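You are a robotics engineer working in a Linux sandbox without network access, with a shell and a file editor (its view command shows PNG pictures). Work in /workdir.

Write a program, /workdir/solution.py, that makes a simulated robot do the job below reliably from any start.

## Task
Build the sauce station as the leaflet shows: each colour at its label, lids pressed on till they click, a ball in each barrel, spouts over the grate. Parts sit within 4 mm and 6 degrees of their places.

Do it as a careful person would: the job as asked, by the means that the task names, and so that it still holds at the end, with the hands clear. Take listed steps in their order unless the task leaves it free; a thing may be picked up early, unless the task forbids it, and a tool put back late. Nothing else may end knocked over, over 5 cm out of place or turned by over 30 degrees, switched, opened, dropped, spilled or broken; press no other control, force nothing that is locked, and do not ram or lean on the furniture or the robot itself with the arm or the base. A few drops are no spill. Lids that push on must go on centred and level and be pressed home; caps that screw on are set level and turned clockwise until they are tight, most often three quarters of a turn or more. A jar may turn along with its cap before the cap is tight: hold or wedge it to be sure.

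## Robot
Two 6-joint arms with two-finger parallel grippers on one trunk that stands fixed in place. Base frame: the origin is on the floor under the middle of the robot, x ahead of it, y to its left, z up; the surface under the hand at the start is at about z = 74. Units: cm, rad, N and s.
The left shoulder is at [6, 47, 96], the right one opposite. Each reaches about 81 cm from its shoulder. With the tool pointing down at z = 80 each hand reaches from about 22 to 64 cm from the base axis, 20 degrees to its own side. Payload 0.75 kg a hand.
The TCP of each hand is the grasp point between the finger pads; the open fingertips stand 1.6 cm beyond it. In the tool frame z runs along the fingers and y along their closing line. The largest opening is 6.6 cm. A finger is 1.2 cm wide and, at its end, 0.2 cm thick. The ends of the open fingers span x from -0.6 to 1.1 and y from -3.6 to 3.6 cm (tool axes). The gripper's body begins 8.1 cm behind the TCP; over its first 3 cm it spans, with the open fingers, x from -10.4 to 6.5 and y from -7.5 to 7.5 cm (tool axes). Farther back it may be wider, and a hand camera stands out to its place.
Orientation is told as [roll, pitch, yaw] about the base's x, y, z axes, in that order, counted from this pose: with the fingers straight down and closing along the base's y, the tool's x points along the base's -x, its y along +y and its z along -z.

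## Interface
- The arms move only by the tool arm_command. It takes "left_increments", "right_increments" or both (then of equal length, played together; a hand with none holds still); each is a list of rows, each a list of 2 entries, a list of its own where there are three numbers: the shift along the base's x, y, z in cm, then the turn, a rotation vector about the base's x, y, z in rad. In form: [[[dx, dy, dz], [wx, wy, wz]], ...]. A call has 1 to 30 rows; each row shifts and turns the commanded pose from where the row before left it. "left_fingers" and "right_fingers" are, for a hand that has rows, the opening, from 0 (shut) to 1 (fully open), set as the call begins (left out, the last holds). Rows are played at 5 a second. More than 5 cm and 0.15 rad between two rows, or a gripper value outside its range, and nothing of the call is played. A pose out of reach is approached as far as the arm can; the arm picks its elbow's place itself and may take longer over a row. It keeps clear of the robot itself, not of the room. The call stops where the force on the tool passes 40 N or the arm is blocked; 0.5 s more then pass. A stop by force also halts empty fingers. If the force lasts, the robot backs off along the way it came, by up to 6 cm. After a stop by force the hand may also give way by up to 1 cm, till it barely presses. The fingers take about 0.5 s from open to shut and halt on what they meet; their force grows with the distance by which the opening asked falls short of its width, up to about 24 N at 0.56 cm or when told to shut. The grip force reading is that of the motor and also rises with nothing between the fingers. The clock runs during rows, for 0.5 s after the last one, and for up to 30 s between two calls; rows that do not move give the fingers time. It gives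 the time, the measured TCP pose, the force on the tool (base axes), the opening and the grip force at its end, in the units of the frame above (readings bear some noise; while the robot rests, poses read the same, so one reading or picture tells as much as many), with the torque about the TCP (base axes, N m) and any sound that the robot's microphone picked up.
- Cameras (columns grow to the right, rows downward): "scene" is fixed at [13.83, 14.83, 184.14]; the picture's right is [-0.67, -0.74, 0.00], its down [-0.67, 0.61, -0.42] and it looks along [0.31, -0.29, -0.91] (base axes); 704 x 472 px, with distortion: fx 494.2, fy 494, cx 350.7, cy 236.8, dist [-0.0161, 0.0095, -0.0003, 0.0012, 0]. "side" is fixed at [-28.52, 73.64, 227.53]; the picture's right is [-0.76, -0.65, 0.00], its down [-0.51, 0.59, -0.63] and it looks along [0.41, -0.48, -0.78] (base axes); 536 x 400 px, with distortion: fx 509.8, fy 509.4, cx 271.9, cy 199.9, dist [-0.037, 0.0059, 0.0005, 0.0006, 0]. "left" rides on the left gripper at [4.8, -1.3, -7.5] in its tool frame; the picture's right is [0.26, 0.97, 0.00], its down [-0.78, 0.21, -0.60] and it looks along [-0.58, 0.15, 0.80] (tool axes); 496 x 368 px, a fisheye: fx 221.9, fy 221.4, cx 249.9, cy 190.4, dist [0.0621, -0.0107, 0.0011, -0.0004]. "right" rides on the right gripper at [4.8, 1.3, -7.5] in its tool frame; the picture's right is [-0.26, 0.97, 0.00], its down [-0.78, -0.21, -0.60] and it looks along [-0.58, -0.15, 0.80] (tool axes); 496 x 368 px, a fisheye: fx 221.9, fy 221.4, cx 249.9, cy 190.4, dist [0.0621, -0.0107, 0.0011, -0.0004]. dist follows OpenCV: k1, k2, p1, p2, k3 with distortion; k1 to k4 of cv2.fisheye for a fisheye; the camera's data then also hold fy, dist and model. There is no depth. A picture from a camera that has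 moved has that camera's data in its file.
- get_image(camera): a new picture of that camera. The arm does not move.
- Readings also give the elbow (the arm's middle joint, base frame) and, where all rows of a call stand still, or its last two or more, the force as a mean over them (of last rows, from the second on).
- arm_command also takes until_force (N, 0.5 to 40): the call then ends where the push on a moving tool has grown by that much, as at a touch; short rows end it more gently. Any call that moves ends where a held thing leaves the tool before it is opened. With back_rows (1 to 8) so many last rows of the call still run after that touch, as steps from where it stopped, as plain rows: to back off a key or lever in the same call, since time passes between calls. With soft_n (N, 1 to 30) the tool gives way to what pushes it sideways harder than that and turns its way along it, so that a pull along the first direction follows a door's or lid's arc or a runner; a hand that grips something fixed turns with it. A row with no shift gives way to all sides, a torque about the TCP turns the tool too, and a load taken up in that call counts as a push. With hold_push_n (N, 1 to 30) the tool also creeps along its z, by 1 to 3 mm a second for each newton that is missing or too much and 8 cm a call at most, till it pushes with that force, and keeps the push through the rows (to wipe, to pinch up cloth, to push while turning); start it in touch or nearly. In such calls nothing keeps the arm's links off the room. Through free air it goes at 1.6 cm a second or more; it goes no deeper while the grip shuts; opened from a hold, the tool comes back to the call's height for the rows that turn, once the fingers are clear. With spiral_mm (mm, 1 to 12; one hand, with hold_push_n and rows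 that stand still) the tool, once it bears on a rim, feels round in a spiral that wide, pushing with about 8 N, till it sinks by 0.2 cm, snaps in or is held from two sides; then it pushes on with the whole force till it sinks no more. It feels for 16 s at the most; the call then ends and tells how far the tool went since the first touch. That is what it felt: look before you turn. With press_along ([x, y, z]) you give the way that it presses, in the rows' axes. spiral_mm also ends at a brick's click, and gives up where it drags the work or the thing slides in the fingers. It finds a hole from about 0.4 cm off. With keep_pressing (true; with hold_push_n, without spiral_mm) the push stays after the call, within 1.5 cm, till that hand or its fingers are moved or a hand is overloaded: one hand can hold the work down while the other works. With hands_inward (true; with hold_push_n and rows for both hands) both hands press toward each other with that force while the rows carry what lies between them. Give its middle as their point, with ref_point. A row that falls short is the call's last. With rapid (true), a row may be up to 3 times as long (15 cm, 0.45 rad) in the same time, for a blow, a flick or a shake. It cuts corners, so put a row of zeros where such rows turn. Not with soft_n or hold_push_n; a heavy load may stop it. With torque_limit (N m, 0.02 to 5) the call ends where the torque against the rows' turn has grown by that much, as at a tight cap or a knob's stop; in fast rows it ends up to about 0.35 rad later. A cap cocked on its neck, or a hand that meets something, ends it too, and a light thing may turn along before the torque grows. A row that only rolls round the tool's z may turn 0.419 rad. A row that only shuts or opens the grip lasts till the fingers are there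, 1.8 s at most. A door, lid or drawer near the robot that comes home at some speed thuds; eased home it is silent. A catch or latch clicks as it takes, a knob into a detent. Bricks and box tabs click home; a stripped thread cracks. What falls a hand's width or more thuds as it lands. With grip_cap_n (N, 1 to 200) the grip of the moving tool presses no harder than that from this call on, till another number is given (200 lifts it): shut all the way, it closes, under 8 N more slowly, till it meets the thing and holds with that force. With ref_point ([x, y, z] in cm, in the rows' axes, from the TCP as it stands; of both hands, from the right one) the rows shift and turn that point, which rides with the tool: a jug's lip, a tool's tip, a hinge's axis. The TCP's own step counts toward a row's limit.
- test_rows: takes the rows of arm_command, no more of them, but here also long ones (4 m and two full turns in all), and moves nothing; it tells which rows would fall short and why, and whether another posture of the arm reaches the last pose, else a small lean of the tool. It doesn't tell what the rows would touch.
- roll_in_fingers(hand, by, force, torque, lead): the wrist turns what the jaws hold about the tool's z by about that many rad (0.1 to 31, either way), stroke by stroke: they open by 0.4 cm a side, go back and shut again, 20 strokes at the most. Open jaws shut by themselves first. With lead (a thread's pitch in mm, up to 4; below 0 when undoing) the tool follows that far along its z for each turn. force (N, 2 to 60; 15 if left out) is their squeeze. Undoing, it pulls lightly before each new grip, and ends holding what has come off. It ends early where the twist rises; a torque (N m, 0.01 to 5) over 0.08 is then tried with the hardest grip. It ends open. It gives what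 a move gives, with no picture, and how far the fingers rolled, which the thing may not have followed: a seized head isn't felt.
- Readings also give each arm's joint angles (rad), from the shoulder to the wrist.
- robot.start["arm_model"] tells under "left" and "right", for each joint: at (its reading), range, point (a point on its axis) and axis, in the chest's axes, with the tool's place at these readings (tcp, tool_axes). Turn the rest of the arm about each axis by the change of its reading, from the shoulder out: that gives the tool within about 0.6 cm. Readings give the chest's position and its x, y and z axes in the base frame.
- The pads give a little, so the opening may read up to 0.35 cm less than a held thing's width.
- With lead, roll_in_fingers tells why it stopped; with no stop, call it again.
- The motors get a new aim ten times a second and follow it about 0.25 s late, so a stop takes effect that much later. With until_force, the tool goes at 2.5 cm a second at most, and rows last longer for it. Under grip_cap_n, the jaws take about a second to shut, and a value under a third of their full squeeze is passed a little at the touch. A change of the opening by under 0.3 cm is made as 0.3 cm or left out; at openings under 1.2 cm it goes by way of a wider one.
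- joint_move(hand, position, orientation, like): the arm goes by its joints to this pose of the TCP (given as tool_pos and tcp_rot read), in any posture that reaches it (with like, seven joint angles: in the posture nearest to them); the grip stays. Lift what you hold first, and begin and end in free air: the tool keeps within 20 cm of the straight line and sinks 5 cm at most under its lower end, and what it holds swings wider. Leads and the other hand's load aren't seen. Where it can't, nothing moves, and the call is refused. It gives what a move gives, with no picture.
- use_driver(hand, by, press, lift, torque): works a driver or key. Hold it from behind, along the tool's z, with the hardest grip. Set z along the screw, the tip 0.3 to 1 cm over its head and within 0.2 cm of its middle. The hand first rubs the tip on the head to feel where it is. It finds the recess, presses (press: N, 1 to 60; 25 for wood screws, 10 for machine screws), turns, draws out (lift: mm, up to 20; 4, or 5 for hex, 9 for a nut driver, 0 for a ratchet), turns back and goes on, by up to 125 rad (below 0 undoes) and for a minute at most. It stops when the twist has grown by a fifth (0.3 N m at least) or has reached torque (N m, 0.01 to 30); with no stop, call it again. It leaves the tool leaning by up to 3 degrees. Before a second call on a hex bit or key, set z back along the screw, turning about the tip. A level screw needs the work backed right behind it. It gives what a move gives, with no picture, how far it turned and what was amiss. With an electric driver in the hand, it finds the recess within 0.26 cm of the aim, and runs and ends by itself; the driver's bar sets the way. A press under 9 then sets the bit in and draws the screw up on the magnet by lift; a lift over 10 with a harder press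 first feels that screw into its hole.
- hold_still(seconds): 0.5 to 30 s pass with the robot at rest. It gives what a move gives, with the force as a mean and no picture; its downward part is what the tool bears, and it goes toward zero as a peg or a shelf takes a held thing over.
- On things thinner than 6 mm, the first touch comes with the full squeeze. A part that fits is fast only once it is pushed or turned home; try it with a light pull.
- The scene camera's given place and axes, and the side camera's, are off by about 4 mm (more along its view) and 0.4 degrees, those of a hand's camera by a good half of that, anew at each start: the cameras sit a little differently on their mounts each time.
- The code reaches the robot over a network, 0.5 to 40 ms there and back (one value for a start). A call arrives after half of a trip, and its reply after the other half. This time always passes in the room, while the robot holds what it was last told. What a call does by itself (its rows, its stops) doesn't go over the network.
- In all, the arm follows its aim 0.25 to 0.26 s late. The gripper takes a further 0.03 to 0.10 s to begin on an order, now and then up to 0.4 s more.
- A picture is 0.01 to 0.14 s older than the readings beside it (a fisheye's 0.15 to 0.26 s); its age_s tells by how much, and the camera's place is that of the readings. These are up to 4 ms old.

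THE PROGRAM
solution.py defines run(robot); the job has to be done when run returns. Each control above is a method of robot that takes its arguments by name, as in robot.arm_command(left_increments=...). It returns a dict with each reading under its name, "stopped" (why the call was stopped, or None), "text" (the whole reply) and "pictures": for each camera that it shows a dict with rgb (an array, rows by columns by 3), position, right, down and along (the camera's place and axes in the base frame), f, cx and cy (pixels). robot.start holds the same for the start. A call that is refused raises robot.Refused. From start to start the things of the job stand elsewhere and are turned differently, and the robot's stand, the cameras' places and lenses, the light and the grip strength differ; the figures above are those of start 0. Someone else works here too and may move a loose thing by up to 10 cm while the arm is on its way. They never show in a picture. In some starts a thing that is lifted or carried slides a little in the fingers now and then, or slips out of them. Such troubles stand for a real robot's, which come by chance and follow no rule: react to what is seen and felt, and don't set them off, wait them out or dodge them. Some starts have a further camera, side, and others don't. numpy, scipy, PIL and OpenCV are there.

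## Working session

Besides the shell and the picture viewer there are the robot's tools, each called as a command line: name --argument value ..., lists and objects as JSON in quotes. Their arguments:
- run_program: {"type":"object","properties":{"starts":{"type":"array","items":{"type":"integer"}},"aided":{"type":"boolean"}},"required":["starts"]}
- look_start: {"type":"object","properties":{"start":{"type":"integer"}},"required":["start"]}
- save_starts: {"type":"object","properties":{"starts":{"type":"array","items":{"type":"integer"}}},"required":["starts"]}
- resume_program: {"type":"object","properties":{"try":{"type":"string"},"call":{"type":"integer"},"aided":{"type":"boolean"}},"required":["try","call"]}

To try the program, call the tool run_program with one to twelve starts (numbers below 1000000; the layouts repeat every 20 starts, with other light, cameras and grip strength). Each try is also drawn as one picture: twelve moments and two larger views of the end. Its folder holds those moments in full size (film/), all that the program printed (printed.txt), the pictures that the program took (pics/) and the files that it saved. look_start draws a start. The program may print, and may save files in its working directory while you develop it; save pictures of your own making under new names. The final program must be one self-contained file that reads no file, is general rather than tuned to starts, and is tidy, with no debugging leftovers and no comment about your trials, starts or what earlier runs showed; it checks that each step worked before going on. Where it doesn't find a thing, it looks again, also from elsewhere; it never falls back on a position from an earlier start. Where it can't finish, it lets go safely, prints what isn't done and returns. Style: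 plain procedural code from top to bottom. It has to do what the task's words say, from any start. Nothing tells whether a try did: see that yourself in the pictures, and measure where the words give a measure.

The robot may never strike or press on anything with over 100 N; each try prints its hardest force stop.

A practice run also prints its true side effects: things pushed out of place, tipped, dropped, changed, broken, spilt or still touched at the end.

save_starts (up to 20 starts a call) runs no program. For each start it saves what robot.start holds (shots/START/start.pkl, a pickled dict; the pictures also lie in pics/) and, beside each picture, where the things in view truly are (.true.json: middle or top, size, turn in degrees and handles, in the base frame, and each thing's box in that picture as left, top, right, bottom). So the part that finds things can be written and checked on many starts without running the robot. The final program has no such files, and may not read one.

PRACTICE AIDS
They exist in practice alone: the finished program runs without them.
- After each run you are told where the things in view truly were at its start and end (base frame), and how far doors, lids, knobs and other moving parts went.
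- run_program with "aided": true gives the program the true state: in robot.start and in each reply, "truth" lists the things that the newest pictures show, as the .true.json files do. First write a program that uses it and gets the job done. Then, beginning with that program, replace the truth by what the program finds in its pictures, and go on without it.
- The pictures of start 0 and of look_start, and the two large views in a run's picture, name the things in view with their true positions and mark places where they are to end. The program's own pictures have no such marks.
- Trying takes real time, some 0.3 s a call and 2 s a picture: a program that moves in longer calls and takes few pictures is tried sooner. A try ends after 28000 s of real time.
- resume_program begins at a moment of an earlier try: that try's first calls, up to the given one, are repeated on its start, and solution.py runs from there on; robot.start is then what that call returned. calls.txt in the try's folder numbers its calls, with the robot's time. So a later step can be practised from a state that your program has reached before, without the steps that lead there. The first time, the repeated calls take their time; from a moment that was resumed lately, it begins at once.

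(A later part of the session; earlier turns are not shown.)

```bash
cd /workdir && ls && wc -l src/*.py && cat src/i_job.py
```

```text
build.py
dev
pics
py
runs
shots
solution.py
src
start0
tmp
   145 src/a_geometry.py
   147 src/b_shapes.py
   116 src/c_state.py
   306 src/d_vision.py
   153 src/e_motion.py
   406 src/f_search.py
   222 src/g_plan.py
   179 src/h_slide.py
   586 src/i_job.py
  2260 total


# ---------------------------------------------------------------- building

STEPS = (("grate", "right"), ("jar", "left"), ("lid", "left"), ("barrel", "right"),
         ("ball", "left"), ("spring", "right"), ("plunger", "right"))
# What a part goes into, the height of that thing's mouth, and how far the part's foot sinks below it.
SEATS = {"grate": ("station", APRON_TOP, APRON_TOP - RECESS_FLOOR), "jar": ("station", BLOCK_TOP, BLOCK_TOP - HOLE_FLOOR),
         "lid": ("jar", JAR_TOP, LID_RIM), "barrel": ("lid", LID_TOP, FLANGE_LOW), "ball": ("barrel", BARREL_TOP, -0.15),
         "spring": ("barrel", BARREL_TOP, BARREL_TOP - FLANGE_HIGH),
         "plunger": ("barrel", BARREL_TOP, BARREL_TOP - FLANGE_HIGH - SPRING_TOP + HEAD_LOW)}
GRATE_ROLL, PRESS_WIDTH, PRESS_TIP = 0.28, 3.9, np.array([0.75, 0, FINGERTIP])


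def seat(kind, hole):
    """The thing that a part goes into, and the middle of its mouth in that thing's frame."""
    base, height, _ = SEATS[kind]
    if base != "station":
        return BUILT[base, hole], np.array([0, 0, height])
    return base, np.array([(hole - 1) * HOLE_PITCH, HOLE_Y if kind == "jar" else (RECESS_FRONT + RECESS_BACK) / 2, height])


def over_seat(kind, hole, gap, turn=0.0):
    """A part's pose with its foot so far above the mouth; the grate is rolled away from the block."""
    base, mouth = seat(kind, hole)
    frame = flat_pose(*(apply(where(base), mouth) + (0, 0, gap)), yaw_of(where("station")))
    if kind == "grate":
        frame = frame @ pose((0, -GRATE_Y, 0.2), spin(0, GRATE_ROLL)) @ pose((0, GRATE_Y, 0))
    return frame @ flat_pose(0, 0, 0, turn)


def sink_of(name):
    """How far a held part is lowered into its seat; fingers on a plunger's rod have to stop over the spring."""
    return SEATS[NODES[name]["kind"]][2] - (HEAD_LOW - ROD_GRIP[0] + 1.2) * by_rod(name)


def hover_gap(kind):
    return 4.2 if kind == "plunger" else 2.0


def offset(name, hole, gap):
    """How far a part's foot is from where it should be at this height over the mouth."""
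    return where(name)[:3, 3] - over_seat(NODES[name]["kind"], hole, gap)[:3, 3]


def tool_for(name, frame):
    return frame @ inverse(NODES[name]["pose"])


def holds(hand, name):
    """Whether the fingers stand as they do round this part; on a ball's seat ring they stand a little wider."""
    kind = NODES[name]["kind"]
    return -0.6 < ARMS[hand]["width"] - grip_of(name)[2] < (-0.05 if kind == "ball" else 0.4)


def set_loose(name, frame):
    put(name, "table", inverse(where("table")) @ frame, resting_spread(NODES[name]["kind"], frame))


def set_seated(name, hole):
    kind = NODES[name]["kind"]
    base, mouth = seat(kind, hole)
    put(name, base, flat_pose(*(mouth - (0, 0, SEATS[kind][2])), yaw_of(inverse(where(base)) @ where(name))),
        spread(0.12, 0.15, 1, 4 * (kind in YAW_STEPS)))


def let_fall(name):
    """Notes that a part is loose again, probably under where it last was."""
    frame = where(name)
    set_loose(name, flat_pose(*frame[:2, 3], ground(frame[None, :3, 3])[0], yaw_of(frame)))


def seek(robot, hand, name):
    """Looks for a loose part round its last place, and then from several sides wherever the fixed camera suggests."""
    kind, scene = NODES[name]["kind"], overview(robot)
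    sides = ((hand, 1.1, 24, 0), (hand, 0.8, 28, 0.7), (OTHER[hand], 0.8, 28, 0), (hand, 0.9, 24, -0.7))
    if name in TAKEN_FROM:
        CHANGES[name] = new_edges(scene, name)
    for attempt in range(3):
        if attempt == 2:
            CHANGES.pop(name, None)
        if attempt:
            search(CHANGES.get(name, scene), name, where("station")[:3, 3], 45, LEAST_MATCH[kind] - 0.1, fallen=True)
            NODES[name]["sure"] = False
        for eye, down, distance, aside in sides if attempt else sides[:2]:
            place = apply(where(name), middle_of(kind))
            view = show(robot, eye, place[None], down, distance, bearing(eye, place) + aside)
            if view:
                review(view)
                if search(view, name, place, 16, LEAST_MATCH[kind] + 0.08, fallen=True) or NODES[name]["sure"]:
                    return
        TRIED.append(where(name))
    raise Mishap(f"the {kind} cannot be found")


def stages(kind, hole):
    """A part's seat, and after it the free seats in which the part can wait for a new grip or for the other hand."""
    spare = [other for other in range(3) if other != hole and (kind, other) not in BUILT and kind not in ("grate", "ball")]
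    return [hole] + sorted(spare, key=lambda other: abs(other - hole))


def choose_grip(usual, name, hole):
    """The hand for a part, and that hand's pose in the part's frame."""
    kind = NODES[name]["kind"]
    for stage, hand in product(stages(kind, hole), (usual, OTHER[usual])):
        hold, cost = plan_grip(hand, name, over_seat(kind, stage, -sink_of(name)), sink_of(name) + hover_gap(kind))
        note("plan", name, hand, cost, np.degrees(np.pi - lean_of(hold)), stage)  #dev
        if np.isfinite(cost):
            return hand, hold
    NODES[name]["sure"] = False
    raise Mishap(f"the {kind} is out of reach")


def make_way(robot, hand, joints):
    """Takes the other hand home if it stands near this posture."""
    if clearances(hand, [joints, raised(hand, joints, 6)])[OTHER[hand]].min() < 3:
        travel(robot, OTHER[hand], home(OTHER[hand]))


def reach_for(robot, hand, name, hold):
    """Brings the open fingers over a part and checks it there; gives the tool's pose for the grip."""
    kind, planned = NODES[name]["kind"], where(name)
    above = apply(planned, SHAPES[kind]["edges"][:, :3])[:, 2].max() - apply(planned @ hold, (0, 0, grip_of(name)[1]))[2] + 2.2
    ready = raised(hand, posture(hand, planned @ hold), above + 3)
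    make_way(robot, hand, ready)
    travel(robot, hand, ready, FULL_WIDTH)
    sync(robot, hand)
    for last in (False, True):
        view = look(robot, hand)
        review(view)
        if kind == "grate" and not last and search(view, name, where(name)[:3, 3], 4, LEAST_MATCH[kind]):
            observe(view)
        note("before", name, match(view, name))  #dev
        NODES[name]["sure"], frame = shows(view, name), where(name)
        if kind not in ("grate", "plunger"):
            frame = frame @ flat_pose(0, 0, 0, -yaw_of(inverse(planned) @ frame))
        moved = np.linalg.norm((frame - planned)[:3, 3]) > 2 or np.linalg.norm(turn_between(planned, frame)) > 0.2
        expect(NODES[name]["sure"] and not moved, f"the {kind} is not where it was")
        if not last:
            glide(robot, hand, shifted(frame @ hold, (0, 0, above)), width=opening(name, 1.2))
    settle(robot, hand, shifted(frame @ hold, (0, 0, above)), (0, 0, 0), 0.2, 0.6)
    return frame @ hold


def close_on(robot, hand, name, goal):
    """Lowers the fingers round a part and shuts them; higher up again where they meet a ball's seat ring."""
    kind = NODES[name]["kind"]
    glide(robot, hand, goal, 0.9, opening(name, 0.8))
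    note("down", (where(hand) - goal)[:3, 3])  #dev
    expect(np.linalg.norm((where(hand) - goal)[:3, 3]) < 1.1, f"the fingers do not get round the {kind}")
    for lift in (0, 0.15, 0.3):
        settle(robot, hand, shifted(goal, (0, 0, lift)), (0, 0, 0), 0.12, 0.09 if kind == "ball" else 0.22)
        note("at grip", (inverse(goal) @ where(hand))[:3, 3])  #dev
        expect(np.linalg.norm((where(hand) - goal)[:3, 3]) < 0.55, f"the fingers do not get round the {kind}")
        play(robot, hand, [], 0, rest=6)
        note("grip", kind, ARMS[hand]["width"])  #dev
        if holds(hand, name) or kind != "ball" or ARMS[hand]["width"] < BALL_R:
            break
        play(robot, hand, [], opening(name, 0.6), rest=4)
    NODES[name]["sure"] = False
    expect(holds(hand, name), f"the fingers missed the {kind}")


def fetch(robot, usual, name, hole, colour):
    """Takes a part from where it is and lifts it clear."""
    kind = NODES[name]["kind"]
    TRIED.append(where(name))
    hand, hold = choose_grip(usual, name, hole)
    goal = reach_for(robot, hand, name, hold)
    expect(colour is None or by_colour(kind)[colour] == name, f"the {kind} has another colour")
    close_on(robot, hand, name, goal)
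    TAKEN_FROM[name], held = where(name), inverse(where(hand)) @ where(name)
    CHANGES.pop(name, None)
    put(name, hand, shifted(held, (0, -apply(held, (0, 0, grip_of(name)[0]))[1], 0)), spread(0.15, 0.12, 0, 0))
    swing(name, 5 if has_fallen(name) else 1.5)
    rise(robot, hand, max(6, way_out(name)))
    unsettle("jar tray" if kind in ("jar", "lid", "ball") else "pump tray", 0.2)
    view = look(robot, hand)
    note("lifted", name, match(view, name), ARMS[hand]["width"])  #dev
    expect(holds(hand, name), f"the {kind} slipped out")
    if kind != "ball" and (match(view, name) or 1) < 0.2:
        glide(robot, hand, goal, 0.6, free=False)
        let_go(robot, hand, name)
        raise Mishap(f"what the fingers hold does not look like the {kind}")


def way_out(name):
    """How far a held part has to rise to be clear of any seat that it may be in."""
    kind = NODES[name]["kind"]
    feet = np.array([over_seat(kind, hole, 0)[:3, 3] for hole in range(3)
                     if SEATS[kind][0] == "station" or (SEATS[kind][0], hole) in BUILT])
    near = feet[np.linalg.norm((feet - where(name)[:3, 3])[:, :2], axis=1) < 3]
    return near[0, 2] + hover_gap(kind) - where(name)[2, 3] if len(near) else 0


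def let_go(robot, hand, name):
    """Opens the fingers, and draws them out from under the head of a plunger that they have held by its rod."""
    under_head = by_rod(name) and not lies(where(name))
    play(robot, hand, [], opening(name, 1.5 if under_head else 0.4), rest=4)
    set_loose(name, where(name))
    if under_head:
        glide(robot, hand, shifted(where(hand), -3 * unit(where(hand)[:3, 2] * (1, 1, 0))), 0.6, free=False)


def watch(robot, hand, frame, name, postures):
    """Has the other hand look at a held part's foot as it will be in this pose, clear of these postures."""
    sights = np.r_[ring(grip_of(name)[2] / 2, 0, 10)[:, :3], ring(0.8, 1.5, 6)[:, :3]]
    show(robot, OTHER[hand], apply(frame, sights), 0.55, 17, None, postures)


def put_back(robot, hand, name):
    """Sets a held part down where it was taken from."""
    above = shifted(TAKEN_FROM[name], (0, 0, SOCKET_TOP + 0.5))
    postures = [posture(hand, tool_for(name, frame)) for frame in (above, TAKEN_FROM[name])]
    watch(robot, hand, above, name, postures + [raised(hand, postures[0], 4)])
    travel(robot, hand, raised(hand, postures[0], 2))
    unsettle(name, 0.5)
    for _ in range(3):
        for camera in HANDS:
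            look(robot, camera)
        settle(robot, hand, tool_for(name, above), NODES[name]["pose"][:3, 3], 0.08, 0.5)
    glide(robot, hand, tool_for(name, TAKEN_FROM[name]), 0.5, free=False)
    expect(where(name)[2, 3] - TAKEN_FROM[name][2, 3] < 1.0, f"the {NODES[name]['kind']} cannot be put back")
    let_go(robot, hand, name)
    rise(robot, hand, 6)


def line_up(robot, hand, name, hole, turn):
    """Brings a held part to just over its seat, under the eyes of both hands."""
    kind = NODES[name]["kind"]
    loosen(name, spread(0.08, 0.08, 0, 0))
    swing(name, 2)
    for attempt in range(7):
        views = [look(robot, camera) for camera in (OTHER[hand], hand)]
        miss, lean = offset(name, hole, 0.5), turn_between(where(name), over_seat(kind, hole, 0, turn))
        note("align", miss, np.degrees(lean), [match(view, name) for view in views], [match(view, "station") for view in views])  #dev
        expect(holds(hand, name), f"the {kind} slipped out")
        expect(any(shows(view, "station") for view in views), "the station is not where it was")
        if kind != "ball" and not any(shows(view, name) for view in views):
            unsettle(name, 2)
        elif attempt and np.hypot(*miss[:2]) < 0.07 + 0.02 * attempt and abs(miss[2]) < 0.45 and np.hypot(*lean[:2]) < 0.04:
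            return
        else:
            if np.hypot(*miss[:2]) > 0.5 and miss[2] > 0.5:
                glide(robot, hand, tool_for(name, over_seat(kind, hole, 0.5 + miss[2], turn)), 0.8)
            settle(robot, hand, tool_for(name, over_seat(kind, hole, 0.5, turn)), NODES[name]["pose"][:3, 3], 0.06)
    raise Mishap(f"the {kind} cannot be lined up")


def lower(robot, hand, name, hole, turn):
    """Lowers a part into its seat in stages, and checks at each that it has not caught."""
    kind, sink = NODES[name]["kind"], sink_of(name)
    for depth, step in [(1.2, 0.4), (sink, 0.8)] if sink > 2 else [(sink, 0.3)]:
        beyond = 0.25 if depth == sink and kind != "ball" else 0
        glide(robot, hand, tool_for(name, over_seat(kind, hole, -depth - beyond, turn)), step, free=False)
        loosen(name, spread(0.03, 0.2, 0, 0))
        swing(name, 0.5)
        look(robot, OTHER[hand])
        miss = offset(name, hole, -depth)
        note("lowered", depth, miss, np.degrees(lean_of(where(name))))  #dev
        expect(holds(hand, name), f"the {kind} slipped out")
        expect(miss[2] < (0.45 if depth == sink else 0.8) and np.hypot(*miss[:2]) < (0.9 if sink > 1 else 0.45),
               f"the {kind} does not go in")


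def inspect(robot, name):
    """Whether a part is seen in or at its seat; looks from other sides and more widely before it says no."""
    top = apply(where(name), [(0, 0, SHAPES[NODES[name]["kind"]]["edges"][:, 2].max())])
    for aside in (None, 0.6, -0.6, 0):
        for eye in HANDS:
            view = look(robot, eye) if aside is None else show(robot, eye, top, 0.8, 20, bearing(eye, top[0]) + aside)
            if view and NODES[name]["kind"] == "plunger" and turn_to_fit(view, name):
                observe(view)
            note("inspect", name, eye, view and match(view, name))  #dev
            NODES[name]["sure"] |= bool(view and shows(view, name, 0.03))
        if NODES[name]["sure"]:
            return True
        if aside:
            unsettle(name, 1.5)
    return False


def sits_right(name, hole):
    """Whether a part is believed to be in its seat, level and turned the right way."""
    kind, frame = NODES[name]["kind"], where(name)
    base, mouth = seat(kind, hole)
    miss = frame[:3, 3] - apply(where(base), mouth - (0, 0, SEATS[kind][2]))
    yaw = wrap(yaw_of(frame) - yaw_of(where("station")))
    note("placed", name, miss, np.degrees(lean_of(frame)), np.degrees(yaw))  #dev
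    return (np.hypot(*miss[:2]) < 0.4 and abs(miss[2]) < (0.45 if kind == "lid" else 0.35)
            and lean_of(frame) < 0.09 and (kind != "plunger" or abs(yaw) < 0.065))


def unseat(name):
    """Notes that a part has to be taken up again from where it is."""
    set_loose(name, where(name))
    NODES[name]["sure"] = True


def turn_ball(hand, name, hole):
    """A ball has no axis, so the hand may hold it over its seat at any tilt."""
    tilts = np.radians(np.arange(0, 81, 5))
    grips = [grip_on(name, tilt, azimuth) for tilt in tilts for azimuth in AROUND]
    costs = posture_costs(hand, over_seat("ball", hole, 0.15) @ grips, opening(name, 0.4), (0, 1.5, 3))
    turn = grips[(costs + 2 * np.repeat(tilts, len(AROUND)) ** 2).argmin()][:3, :3].T
    put(name, hand, pose(apply(NODES[name]["pose"], (0, 0, BALL_R)) - BALL_R * turn[:, 2], turn), spread(0.05, 0.05, 0, 0))


def choose_seat(hand, name, hole):
    """The seat that a held part can reach, and its best turn there; a plunger that goes in askew is set right afterwards."""
    kind, sink = NODES[name]["kind"], sink_of(name)
    turns = np.array([0, np.pi]) if kind == "grate" else AROUND
    for stage in stages(kind, hole):
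        costs = posture_costs(hand, [tool_for(name, over_seat(kind, stage, -sink, turn)) for turn in turns], opening(name, 0.4),
                              (0, 2.5, sink + hover_gap(kind)), has_fallen(name))
        if kind == "plunger":
            costs += np.where(abs(np.sin(turns)) > 0.9, np.inf, (6 if by_rod(name) else 30) * (turns != 0) + wrap(turns) ** 2)
        note("place", name, stage, costs.min(), np.degrees(turns[costs.argmin()]))  #dev
        if np.isfinite(costs.min()):
            return stage, turns[costs.argmin()]
    raise Mishap(f"the {kind}'s seat is out of reach")


def build_in(robot, hand, name, wanted):
    """Carries a held part to its seat, lines it up, lowers it, lets go and checks it."""
    kind = NODES[name]["kind"]
    if kind == "ball":
        turn_ball(hand, name, wanted)
    hole, turn = choose_seat(hand, name, wanted)
    gaps = (0.5, hover_gap(kind), -sink_of(name))
    postures = [posture(hand, tool_for(name, over_seat(kind, hole, gap, turn))) for gap in gaps]
    watch(robot, hand, over_seat(kind, hole, 0.5), name, postures + [raised(hand, postures[2], 6)])
    travel(robot, hand, posture(hand, tool_for(name, over_seat(kind, hole, hover_gap(kind), turn))))
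    line_up(robot, hand, name, hole, turn)
    lower(robot, hand, name, hole, turn)
    let_go(robot, hand, name)
    set_seated(name, hole)
    unsettle("station", 0.1)
    rise(robot, hand, 4)
    rise(robot, hand, 2, FULL_WIDTH)
    confirm(robot, name, hole)
    if hole != wanted:
        unseat(BUILT.pop((kind, hole)))
        raise Mishap(f"the {kind} has only got as far as a nearer seat")


def confirm(robot, name, hole):
    """Counts a part as built in if it is seen to sit right, and as loose if not."""
    kind = NODES[name]["kind"]
    BUILT.pop((kind, hole), None)
    if not (ball_inside(robot, name, hole) if kind == "ball" else inspect(robot, name)):
        let_fall(name)
        raise Mishap(f"the {kind} is not in its seat")
    if kind != "ball" and not sits_right(name, hole):
        unseat(name)
        raise Mishap(f"the {kind} does not sit right")
    BUILT[kind, hole] = name


def dark_disc(view, barrel):
    """Whether a dark disc of a ball's size shows at the bottom of a barrel, whose bare floor is light."""
    shifts = np.array([[(x, y, 0)] for x, y in product(np.linspace(-0.3, 0.3, 7), repeat=2)])
    rims = [project(view, apply(relative(view, barrel)[0], shifts + ring(r, BALL_SEAT, 24)[:, :3])) for r in (0.6, 1.0)]
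    inside, outside = (sample(view["rgb"].astype(np.float32), rim).mean(2) + 1 for rim in rims)
    note("bore", match(view, barrel), np.percentile(outside / inside, 20, axis=1).max(), " ".join(HEARD))  #dev
    return np.percentile(outside / inside, 20, axis=1).max() > 1.095


def ball_inside(robot, name, hole):
    """Looks straight down a barrel, and counts this ball as built in if one lies there."""
    barrel = BUILT["barrel", hole]
    for hand in HANDS:
        travel(robot, OTHER[hand], home(OTHER[hand]))
        joints = overhead(hand, apply(where(barrel), (0, 0, BARREL_TOP)))
        if joints is not None:
            travel(robot, hand, joints, FULL_WIDTH)
            view = look(robot, hand)
            if shows(view, barrel) and dark_disc(view, barrel):
                put(name, barrel, flat_pose(0, 0, BALL_SEAT - BALL_R), np.zeros(6))
                NODES[name]["lost"], BUILT["ball", hole] = True, name
                return True
    return False


def choose_press(top):
    """The hand that best presses on a point, and its turn."""
    for hand in HANDS:
        turns = [tool_turn(bearing(hand, top) + aside, tilt) for aside in (0, -0.3, 0.3) for tilt in TILTS[2:]]
        costs = posture_costs(hand, [pose(top + (0, 0, 0.3) - turn @ PRESS_TIP, turn) for turn in turns], PRESS_WIDTH, (0, 2.5, 4))
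        costs += [2 * (np.pi - lean_of(turn)) ** 2 for turn in turns]
        if np.isfinite(costs.min()):
            return hand, turns[costs.argmin()]
    raise Mishap("the lid is out of reach")


def press_lid(robot, name):
    """Presses on a lid with both fingertips, harder and harder, until it clicks."""
    top = apply(where(name), (0, 0, LID_TOP))
    hand, turn = choose_press(top)
    arm, ready = ARMS[hand], posture(hand, pose(top + (0, 0, 2.5) - turn @ PRESS_TIP, turn))
    make_way(robot, hand, ready)
    travel(robot, hand, ready, PRESS_WIDTH)
    expect(any([shows(look(robot, camera), name) for camera in HANDS]), "the lid is not where it was")
    top = apply(where(name), (0, 0, LID_TOP))
    settle(robot, hand, pose(top + (0, 0, 0.5) - turn @ PRESS_TIP, turn), PRESS_TIP, 0.12)
    touch = posture(hand, pose(top - turn @ PRESS_TIP, turn))
    torque = joint_torques(hand, touch, top, (0, 0, -1))
    rest = touch - expected_lag(hand, touch, np.sign(torque))
    for force in (3, 9, 15, 21, 27):
        play(robot, hand, np.linspace(arm["aim"], rest + force * torque / STIFFNESS, 5)[1:])
        slide = apply(where(hand), PRESS_TIP) - top
        note("press", force, slide, arm["force"], " ".join(HEARD))  #dev
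        if "snap" in HEARD and force > 12 or np.linalg.norm(slide) > 1.0:
            break
    play(robot, hand, np.linspace(arm["aim"], rest, 6)[1:])
    unsettle("station", 0.2)
    rise(robot, hand, 4)
    expect("snap" in HEARD, "the lid does not click")


def recover(robot):
    """Takes the hands clear after a mishap, and notes what they have lost."""
    for hand in HANDS:
        for name in carried(hand):
            unsettle(name)
            if not holds(hand, name):
                let_fall(name)
        if not carried(hand) and ARMS[hand]["width"] < FULL_WIDTH - 0.3:
            play(robot, hand, [], min(ARMS[hand]["width"] + 1.0, FULL_WIDTH), rest=3)
        rise(robot, hand, max([3] + [way_out(name) for name in carried(hand)]))
    for name in FURNITURE:
        unsettle(name, 0.3)


def part_for(hand, kind, hole, colour):
    """The part for a seat: the one that is in it or in a hand, else the one of this colour or the handiest."""
    if (kind, hole) in BUILT or in_hand():
        return BUILT.get((kind, hole)) or in_hand()[0]
    if colour:
        expect(is_loose(by_colour(kind)[colour]), f"there is no {colour} {kind} left")
        return by_colour(kind)[colour]
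    loose = [name for name in things() if NODES[name]["kind"] == kind and is_loose(name)]
    seated = {name: 40 if np.hypot(*offset(name, hole, 0)[:2]) < 3 else 10 for name in loose if way_out(name) > 0}
    return min(loose, key=lambda name: min(plan_grip(hand, name, over_seat(kind, hole, 0), 3)[1], 30)
               + 20 * (not NODES[name]["sure"]) - seated.get(name, 0))


def assemble(robot, usual, kind, hole, colour):
    """Puts one part into its seat; after a mishap it goes on from what it then sees, and after three with a new grip."""
    name, trouble, failures_in_hand = None, None, 0
    HEARD.clear()
    TRIED.clear()
    for _ in range(12):
        try:
            if trouble:
                was_held = name in in_hand()
                recover(robot)
                failures_in_hand = failures_in_hand + 1 if in_hand() else 0
                if "station" in str(trouble):
                    find_station(robot, OTHER[usual])
                if failures_in_hand >= 3:
                    put_back(robot, NODES[in_hand()[0]]["parent"], in_hand()[0])
                if kind == "ball" and name in TAKEN_FROM and not in_hand() and ball_inside(robot, name, hole):
                    return
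                if kind != "ball" and was_held and is_loose(name) and np.hypot(*offset(name, hole, 0)[:2]) < 1.5:
                    set_seated(name, hole)
                    confirm(robot, name, hole)
                if name and colour is None and is_loose(name) and not NODES[name]["sure"]:
                    with suppress(Mishap):
                        seek(robot, usual, name)
            name = part_for(usual, kind, hole, colour)
            if is_loose(name):
                if not NODES[name]["sure"]:
                    seek(robot, usual, name)
                fetch(robot, usual, name, hole, colour)
            if (kind, hole) not in BUILT:
                build_in(robot, NODES[name]["parent"], name, hole)
            if kind == "lid":
                press_lid(robot, name)
            return
        except Mishap as mishap:
            note("MISHAP", name, mishap)  #dev
            print("mishap", _Proxy.calls, name, str(mishap)[:90].replace("stopped in ", "").split(";")[0])  #dev
            trouble = mishap
    raise trouble


def find_furniture(robot):
    """Finds the jar tray on the left, the pump tray on the right and the station between them."""
    areas = {"jar tray": (38, 22, TABLE_Z), "pump tray": (45, -34, TABLE_Z), "station": (48, -4, TABLE_Z)}
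    for name, centre in areas.items():
        put(name, "table", flat_pose(*centre[:2]), STANDING[name], name)
        NODES[name]["lost"] = True
    view = photograph(robot, "scene")
    for name, centre in areas.items():
        search(view, name, np.array(centre), 25, 0.3)
    if things():
        observe(view)
    for name, hand, down in product(areas, HANDS, (1.1, 0.8)):
        joints = viewpoint(hand, np.array([areas[name]]), down, 44) if NODES[name]["lost"] else None
        if joints is not None:
            travel(robot, hand, joints)
            search(photograph(robot, hand), name, np.array(areas[name]), 30, LEAST_MATCH[name])
            travel(robot, hand, home(hand))
    for name in areas:
        expect(name in things(), f"the {name} cannot be found")


def survey(robot):
    """Finds the trays, the station and the parts."""
    for hand in HANDS:
        sync(robot, hand)
        follow(robot, hand, swing_path(ARMS[hand]["joints"], home(hand)), FULL_WIDTH)
    find_furniture(robot)
    lay_out_kit()
    for hand, tray, middle in (("left", "jar tray", (0, 10, 3)), ("right", "pump tray", (3, 3, 5))):
        target = apply(where(tray), [middle])
        for down, aside in ((1.1, 0), (0.8, 0.5 if hand == "left" else -0.5)):
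            view = show(robot, hand, target, down, 32, bearing(hand, target[0]) + aside)
            if view:
                review(view)
        travel(robot, hand, home(hand))


def read_labels(robot):
    """The colour that each hole's label asks for."""
    for hand, aside in product(("right", "left"), (0, 0.5, -0.5)):
        if all(f"label {hole}" in HUES for hole in range(3)):
            break
        show(robot, hand, apply(where("station"), [(x, BLOCK_FRONT - 0.2, 5) for x in (-9, 0, 9)]), 0.6, 26,
             yaw_of(where("station")) + np.pi / 2 + aside)
    expect(sum(f"label {hole}" in HUES for hole in range(3)) >= 2, "the labels cannot be read")
    return {int(label[-1]): colour for colour, label in by_colour("label").items()}


def holes_for(kind, hand):
    """The holes in the order in which a hand does them, the farthest first."""
    if kind == "grate":
        return [1]
    return sorted(range(3), key=lambda hole: -np.linalg.norm(over_seat("jar", hole, 0)[:3, 3] - SHOULDER[hand]))


def check_spouts(robot, labels):
    """Looks at the plungers once more, as a hand at one may have brushed another, and sets right any that has turned."""
    for hole in holes_for("plunger", "right"):
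        name = BUILT["plunger", hole]
        travel(robot, "left", home("left"))
        loosen(name, spread(0.02, 0.05, 0.2, 3))
        NODES[name]["sure"] = False
        show(robot, "right", apply(where(name), [(0, y, SPOUT_Z) for y in (0, -3, -6)]), 1.0, 20)
        try:
            confirm(robot, name, hole)
        except Mishap as mishap:
            print("mishap", _Proxy.calls, name, mishap)  #dev
            assemble(robot, "right", "plunger", hole, labels[hole])


def withdraw(robot):
    """Sets down whatever is still held and takes both hands clear."""
    for name in in_hand():
        with suppress(Mishap):
            put_back(robot, NODES[name]["parent"], name)
    for hand in HANDS * 2:
        with suppress(Mishap):
            travel(robot, hand, home(hand), None if carried(hand) else FULL_WIDTH)


def run(robot):
    begin(robot.start)
    to_do = [kind for kind, _ in STEPS]
    try:
        survey(robot)
        bring_station_near(robot)
        labels = read_labels(robot)
        note(labels)  #dev
        for kind, hand in STEPS:
            EARLIER.update(overview(robot))
            for hole in holes_for(kind, hand):
                assemble(robot, hand, kind, hole, labels[hole] if kind in ("jar", "lid", "plunger") else None)
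            if kind == "plunger":
                check_spouts(robot, labels)
            to_do.remove(kind)
        print("The sauce station is built.")
    except (Mishap, robot.Refused) as trouble:
        print(f"Stopped because {trouble}. Steps not done: {', '.join(to_do)}.")
    withdraw(robot)
```

```bash
cd /workdir && cat src/c_state.py src/h_slide.py && cat build.py && cat dev/ed.py
```

```text
# ---------------------------------------------------------------- what is known, and how well

NODES = {}
FILTER = {"cov": np.zeros((0, 0))}
ARMS = {}
HUES = {}
HEARD = []
BUILT, TAKEN_FROM = {}, {}
EARLIER, CHANGES, TRIED = {}, {}, []
JOINT_ERROR = np.radians([0.5, 0.6, 0.8, 1.5, 2.0, 4.0])
HAND_SLACK = np.array([0.08, 0.08, 0.08, 0.005, 0.005, 0.005])


def spread(across, along, lean, yaw):
    """Standard deviations of a pose in its own axes; the angles are given in degrees."""
    return np.array([across, across, along, *np.radians([lean, lean, yaw])])


def put(name, parent, local, sigma, kind=None):
    """Sets a node's pose in its parent's frame and forgets what was known of it."""
    if name not in NODES:
        size = len(FILTER["cov"])
        NODES[name] = {"at": slice(size, size + 6), "kind": kind}
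        FILTER["cov"] = np.pad(FILTER["cov"], (0, 6))
    node = NODES[name]
    node.update(parent=parent, pose=local, lost=False, sure=False)
    FILTER["cov"][node["at"], :] = FILTER["cov"][:, node["at"]] = 0
    loosen(name, sigma)


def loosen(name, sigma):
    at = NODES[name]["at"]
    FILTER["cov"][at, at] += np.diag(np.square(sigma))


def locate(name):
    """A node's pose in the base frame, and the matrix from the filter's errors to its twist."""
    node = NODES[name]
    if node["parent"]:
        frame, twist = locate(node["parent"])
    else:
        frame, twist = np.eye(4), np.zeros((6, len(FILTER["cov"])))
    if name in HANDS:
        frame, points, axes = forward(name, ARMS[name]["joints"] + NODES[name + " joints"]["pose"])
        twist[:, NODES[name + " joints"]["at"]] = np.c_[np.cross(points, axes), axes].T
    frame = frame @ node["pose"]
    turn = frame[:3, :3]
    twist[:, node["at"]] = np.block([[turn, np.cross(frame[:3, 3], turn.T).T], [np.zeros((3, 3)), turn]])
    return frame, twist


def where(name):
    return locate(name)[0]


def rides_on(name, carrier):
    return name is not None and (name == carrier or rides_on(NODES[name]["parent"], carrier))


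def correct(step):
    for node in NODES.values():
        part = step[node["at"]]
        if node["pose"].ndim == 1:
            node["pose"] = node["pose"] + part
        elif part.any():
            node["pose"] = node["pose"] @ nudges(part[None])[0]


def snapshot():
    return {name: dict(node) for name, node in NODES.items()}, FILTER["cov"].copy()


def restore(state):
    for name, node in state[0].items():
        NODES[name].update(node)
    FILTER["cov"] = state[1].copy()


def renew_slack(hand, distance):
    """What the joints' offsets leave unexplained changes as the hand moves."""
    keep, node = np.exp(-(distance + 0.3) / 20), NODES[hand]
    error = np.r_[node["pose"][:3, 3], turn_between(np.eye(4), node["pose"])]
    node["pose"] = nudges(keep * error[None])[0]
    FILTER["cov"][node["at"], :] *= keep
    FILTER["cov"][:, node["at"]] *= keep
    loosen(hand, np.sqrt(1 - keep ** 2) * HAND_SLACK)


def camera_pose(picture):
    axes = np.array([picture["right"], picture["down"], picture["along"]], float).T
    return pose(picture["position"], Rotation.from_matrix(axes).as_matrix())


def take_readings(reply):
    HEARD.extend((reply.get("heard") or "").replace(",", " ").split())
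    for hand in HANDS:
        ARMS[hand].update(joints=np.array(reply[hand + "_joint angles"])[[0, 1, 3, 4, 5, 6]] * JOINT_SIGNS[hand],
                          width=reply[hand + "_gripper_width"], force=np.array(reply[hand + "_force"]))


def begin(start):
    for store in (NODES, HUES, BUILT, TAKEN_FROM, EARLIER, CHANGES, TRIED):
        store.clear()
    FILTER["cov"] = np.zeros((0, 0))
    for hand in HANDS:
        ARMS[hand] = {"lag": LAG_GUESS.copy(), "lag cov": np.array([np.diag(row ** 2) for row in LAG_DOUBT])}
    take_readings(start)
    put("table", None, flat_pose(0, 0, TABLE_Z), spread(0, 0.2, 0, 0))
    put("scene camera", None, camera_pose(start["pictures"]["scene"]), spread(0.55, 1.0, 0.5, 0.5))
    for hand in HANDS:
        read = pose(start[hand + "_tool_pos"], Rotation.from_euler("xyz", start[hand + "_tcp_rot"]).as_matrix() @ TOOL_DOWN)
        put(hand + " joints", None, np.zeros(6), JOINT_ERROR)
        put(hand, None, np.eye(4), HAND_SLACK, "fingers")
        put(hand + " camera", hand, inverse(read) @ camera_pose(start["pictures"][hand]), spread(0.25, 0.3, 0.3, 0.3))


# ---------------------------------------------------------------- sliding the station within reach of both arms

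# Places on the table are complex numbers here, and the station's turn is a unit complex number.
HOLES = np.array([(hole - 1) * HOLE_PITCH + 1j * HOLE_Y for hole in range(3)])
OUTLINE = np.array([x + 1j * y for x in np.linspace(-BLOCK_X, BLOCK_X, 5) for y in (APRON_FRONT, BLOCK_BACK)])
BALANCE, FRICTION_RADIUS = 2j, 11.0
PEG, PEG_DEPTH, PEG_PLAY, EASY_REACH, PEG_REACH = np.array([0.3, 0, 0.3]), 1.2, 1.7, 64.0, 69.0
# The shut fingers catch in one of the three holes or, to draw the station forwards only, behind the front lip of its recess.
CATCHES = np.r_[HOLES, HOLES.real + 1j * (RECESS_FRONT + PEG_PLAY + 0.5)]


def flat(name):
    frame = where(name)
    return complex(*frame[:2, 3]), np.exp(1j * yaw_of(frame))


def reach_of(hand, places):
    return abs(places - complex(*SHOULDER[hand][:2]))


def dragged(place, turn, peg, shift):
    """Where the station gets to when a point of it is drawn a short way."""
    lever = turn * (peg - BALANCE)
    after = turn * np.exp(1j * (lever.conj() * shift).imag / (FRICTION_RADIUS ** 2 + abs(lever) ** 2))
    return place + (turn - after) * peg + shift, after


def room_round(place, turn):
    """How far the station is from the trays, and from the table's near edge, which runs just before them."""
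    points, room, edge = place[:, None] + turn[:, None] * OUTLINE, 99.0, 99.0
    for tray, left, right, near, far in (("jar tray", -JAR_TRAY_X, JAR_TRAY_X, JAR_TRAY_NEAR, JAR_TRAY_FAR),
                                         ("pump tray", PUMP_TRAY_LEFT, PUMP_TRAY_RIGHT, PUMP_TRAY_NEAR, PUMP_TRAY_FAR)):
        origin, axis = flat(tray)
        local = (points - origin) / axis
        room = np.minimum(room, np.max([left - local.real, local.real - right, near - local.imag, local.imag - far], 0).min(1))
        edge = min(edge, (origin + axis * ((left + right) / 2 + 1j * near)).real - 1.5)
    return room, points.real.min(1) - edge


def awkwardness(place, turn):
    """How badly a place of the station suits the work of both arms."""
    holes = place[:, None] + turn[:, None] * HOLES
    room, edge = room_round(place, turn)
    stretch = [reach_of("left", holes).max(1) - 68.5, reach_of("right", holes).max(1) - 65.5]
    excess = stretch + [0.25 * (abs(np.angle(turn * np.exp(0.75j), deg=True)) - 40), 1.5 * (0.5 - room), -1.5 * edge]
    return sum(np.hypot(np.maximum(part, 0), 1.5) - 1.5 for part in excess) + 0.4 * (np.clip(np.array(stretch) - 4, 0, 5) ** 2).sum(0)


def plan_strokes(failed):
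    """The first of the strokes that best bring the station into reach, as (catch, shift); None if none pays."""
    place, turn = (np.array([part]) for part in flat("station"))
    spent, first, best = np.zeros(1), None, (awkwardness(place, turn)[0], None)
    least_room = min(0.6, room_round(place, turn)[0][0] - 0.2)
    ways = np.exp(2j * np.pi * np.arange(20) / 20)
    for _ in range(6):
        source, catch, way = (part.ravel() for part in np.meshgrid(range(len(place)), range(len(CATCHES)), ways))
        source, catch, way = (part[(catch < 3) | ((way / turn[source]).imag < -0.85)] for part in (source, catch, way))
        place, turn, spent, ends = place[source], turn[source], spent[source] + np.where(catch < 3, 0.7, 1.2), []
        needed, usable = {hand: reach_of(hand, place + turn * CATCHES[catch]) for hand in HANDS}, True
        for length in range(1, 15):
            for spot, direction in failed:
                spent = spent + 0.5 * (abs(place + turn * CATCHES[catch] - spot) < 5) * ((way / direction).real > 0.85)
            place, turn = dragged(place, turn, CATCHES[catch], way)
            room, edge = room_round(place, turn)
            needed = {hand: np.maximum(needed[hand], reach_of(hand, place + turn * CATCHES[catch])) for hand in HANDS}
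            reach, usable = np.minimum(*needed.values()), usable & (room > least_room) & (edge > -3.5)
            keep, effort = usable & (reach < PEG_REACH), 0.03 * length + 0.3 * np.maximum(reach - EASY_REACH, 0)
            if length in (2, 3, 5, 7, 10, 14):
                stroke = np.c_[catch, length * way] if first is None else first[source]
                ends.append((place[keep], turn[keep], (spent + effort)[keep], stroke[keep]))
        place, turn, spent, first = (np.concatenate(part) for part in zip(*ends))
        if not len(place):
            break
        cost = spent + awkwardness(place, turn)
        order = np.argsort(cost)
        cells = np.c_[np.round(place[order] / 2), np.round(np.angle(turn[order]) / 0.12)]
        order = order[np.sort(np.unique(np.c_[cells.real, cells.imag], axis=0, return_index=True)[1])[:70]]
        if cost[order[0]] < best[0]:
            best = (cost[order[0]], (int(first[order[0], 0].real), first[order[0], 1]))
        place, turn, spent, first = place[order], turn[order], spent[order], first[order]
    return best[1]


def peg_posture(hand, point, way, lean):
    """The posture with the shut fingers at a point; as far as the arm's reach allows, their tips lean ahead along the way."""
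    azimuth = bearing(hand, point)
    outward, aside, _ = np.clip(2 * spin(2, -azimuth) @ way, -1, 1)
    for tilt in np.arange(lean * (0.75 if outward > 0 else 0.45) * outward, 0.9, 0.02):
        turn = tool_turn(azimuth, tilt, lean * aside)
        joints = joints_for(hand, pose(point - turn @ PEG, turn))
        if joints is not None and joints[2] > JOINT_LOW[2] + 0.15:
            return joints
    raise Mishap("the station is out of reach")


def pull(robot, hand, start, way, lengths, lean, press):
    """Leads the fingers along a line; the soft joints' aims lead by a level pull that grows with what they fall short."""
    arm, force = ARMS[hand], 6 * way - (0, 0, press)
    for length in [*lengths[1:], lengths[-1], lengths[-1], lengths[-1]]:
        wanted = peg_posture(hand, start + length * way, way, lean)
        aim = wanted + joint_torques(hand, wanted, start + length * way, force) / STIFFNESS
        aim -= expected_lag(hand, wanted, np.sign(wanted - arm["joints"]))
        play(robot, hand, np.linspace(arm["aim"], aim, 7)[1:], rest=1)
        short = start + length * way - apply(where(hand), PEG)
        force = force + 3.5 * short * (1, 1, 0) * (length > PEG_PLAY)
        note("drag", length, short, force, arm["force"])  #dev
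        if np.hypot(*force[:2]) > 28 or not -1.5 < short[2] < 1.1 or length == lengths[-1] and short @ way < 0.5:
            break
    play(robot, hand, np.linspace(arm["aim"], arm["joints"] - expected_lag(hand, arm["joints"], np.zeros(6)), 5)[1:])


def drag(robot, hand, catch, shift):
    """Puts the shut fingers into a catch of the station and draws it along."""
    height = BLOCK_TOP - PEG_DEPTH if catch < 3 else RECESS_FLOOR + FINGERTIP - PEG[2]
    inside = np.array([CATCHES[catch].real, CATCHES[catch].imag, height])
    start, way = apply(where("station"), inside), np.array([shift.real, shift.imag, 0]) / abs(shift)
    lengths = np.linspace(0, abs(shift) + PEG_PLAY, 3 + int(abs(shift) / 2))
    travel(robot, OTHER[hand], home(OTHER[hand]), FULL_WIDTH)
    for lean in (0.48, 0.3, 0) if catch < 3 else (0.3, 0):
        gaps = clearances(hand, [peg_posture(hand, start + length * way, way, lean) for length in lengths], 0)
        room = min(gap.min() for name, gap in gaps.items() if name != "station")
        if room > 0.8:
            break
    expect(room > 0.2, "there is no room to slide the station")
    travel(robot, hand, peg_posture(hand, start + (0, 0, 9), way, lean), FULL_WIDTH)
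    expect(shows(look(robot, hand), "station"), "the station is not where it was")
    start = apply(where("station"), inside)
    for lifts, width in (((8, 7, 6, 5.5, 5), 0), ((4, 3, 2, 1.2, 0.5, 0), None)):
        follow(robot, hand, [peg_posture(hand, start + (0, 0, lift), way, lean) for lift in lifts], width)
    with suppress(Mishap):
        pull(robot, hand, start, way, lengths, lean, 0 if catch < 3 else 8)
    end = apply(where(hand), PEG)
    place, turn = flat("station")
    for _ in range(10):
        place, turn = dragged(place, turn, CATCHES[catch], complex(*(end - start - PEG_PLAY * way)[:2]) / 10)
    put("station", "table", flat_pose(place.real, place.imag, 0, np.angle(turn)), spread(1.0, 0, 0, 5))
    note("dragged", hand, catch, np.round(shift, 1), lean, end - start - PEG_PLAY * way, np.round(place, 1), np.angle(turn, deg=True))  #dev
    retreat = ((0.4, 0), (0.8, 0.3), (1.1, 1), (1.2, 2), (1.2, 3.5), (1.2, 5), (1.2, 6.5), (1.2, 8))
    follow(robot, hand, [peg_posture(hand, end - back * way + (0, 0, lift), way, lean) for back, lift in retreat], free=False)


def find_station(robot, hand):
    """Looks at the station from a hand and, where that does not show it, from the scene camera."""
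    for eye in (hand, OTHER[hand], hand):
        view = show(robot, eye, apply(where("station"), [(0, 0, BLOCK_TOP)]), 0.9, 24)
        if view and not shows(view, "station") and search(view, "station", where("station")[:3, 3], 12, 0.42):
            observe(view)
        if view and shows(view, "station"):
            note("station", match(view, "station"), np.round(flat("station")[0], 1), np.angle(flat("station")[1], deg=True))  #dev
            return
        search(overview(robot), "station", where("station")[:3, 3], 20, 0.3)
    raise Mishap("the station cannot be found")


def bring_station_near(robot):
    """Slides the station stroke by stroke, and shuns the strokes that got it nowhere."""
    failed = []
    find_station(robot, "right")
    for _ in range(30):
        stroke = plan_strokes(failed)
        if stroke is None:
            break
        (place, turn), (catch, shift) = flat("station"), stroke
        spot = place + turn * CATCHES[catch]
        hand = min(HANDS, key=lambda hand: reach_of(hand, spot + np.array([0, shift])).max())
        try:
            drag(robot, hand, catch, shift)
        except Mishap as mishap:
            note("MISHAP", mishap)  #dev
            rise(robot, hand, 6)
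            unsettle("station")
        find_station(robot, hand)
        place, turn = flat("station")
        if abs(place + turn * CATCHES[catch] - spot) < min(0.5 * abs(shift), 2.5):
            note("failed stroke")  #dev
            failed.append((place + turn * CATCHES[catch], shift / abs(shift)))
    note("slid", awkwardness(*(np.array([part]) for part in flat("station")))[0])  #dev
import sys,glob,re
# build.py [final] [extra files...]: joins src/*.py; lines that end in '#dev' are left out of the final file
final='final' in sys.argv; extra=[a for a in sys.argv[1:] if a.endswith('.py')]
t=''.join(open(f).read() for f in sorted(glob.glob('src/*.py')))
if final: t=''.join(l for l in t.splitlines(True) if not l.rstrip().endswith('#dev'))
else:
    open('dev/lib.py','w').write(t+'\ndef note(*a):\n    if VERBOSE[0]: print(*a)\nVERBOSE=[False]\n')
    t+=''.join('\n'+open(f).read() for f in extra)+open('dev/harness.py').read()
if 'lib' not in sys.argv: open('solution.py','w').write(t)
compile(t,'solution.py','exec')
def sub(f,a,b,n=1):
    f='/workdir/src/'+f+'.py' if '/' not in f else f
    t=open(f).read(); assert a in t,(f,a); assert n==0 or t.count(a)==n,(f,a,t.count(a)); open(f,'w').write(t.replace(a,b))
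def swap(f,name,new):
    """replace a whole top-level function"""
    import re
    f='/workdir/src/'+f+'.py'; t=open(f).read(); a=t.index('def '+name+'('); m=re.search(r'\n\n\n(?=\S)',t[a:]); b=a+m.start()+1 if m else len(t)
    open(f,'w').write(t[:a]+new.strip('\n')+'\n'+t[b:] if new else t[:a]+t[b+2:])
```

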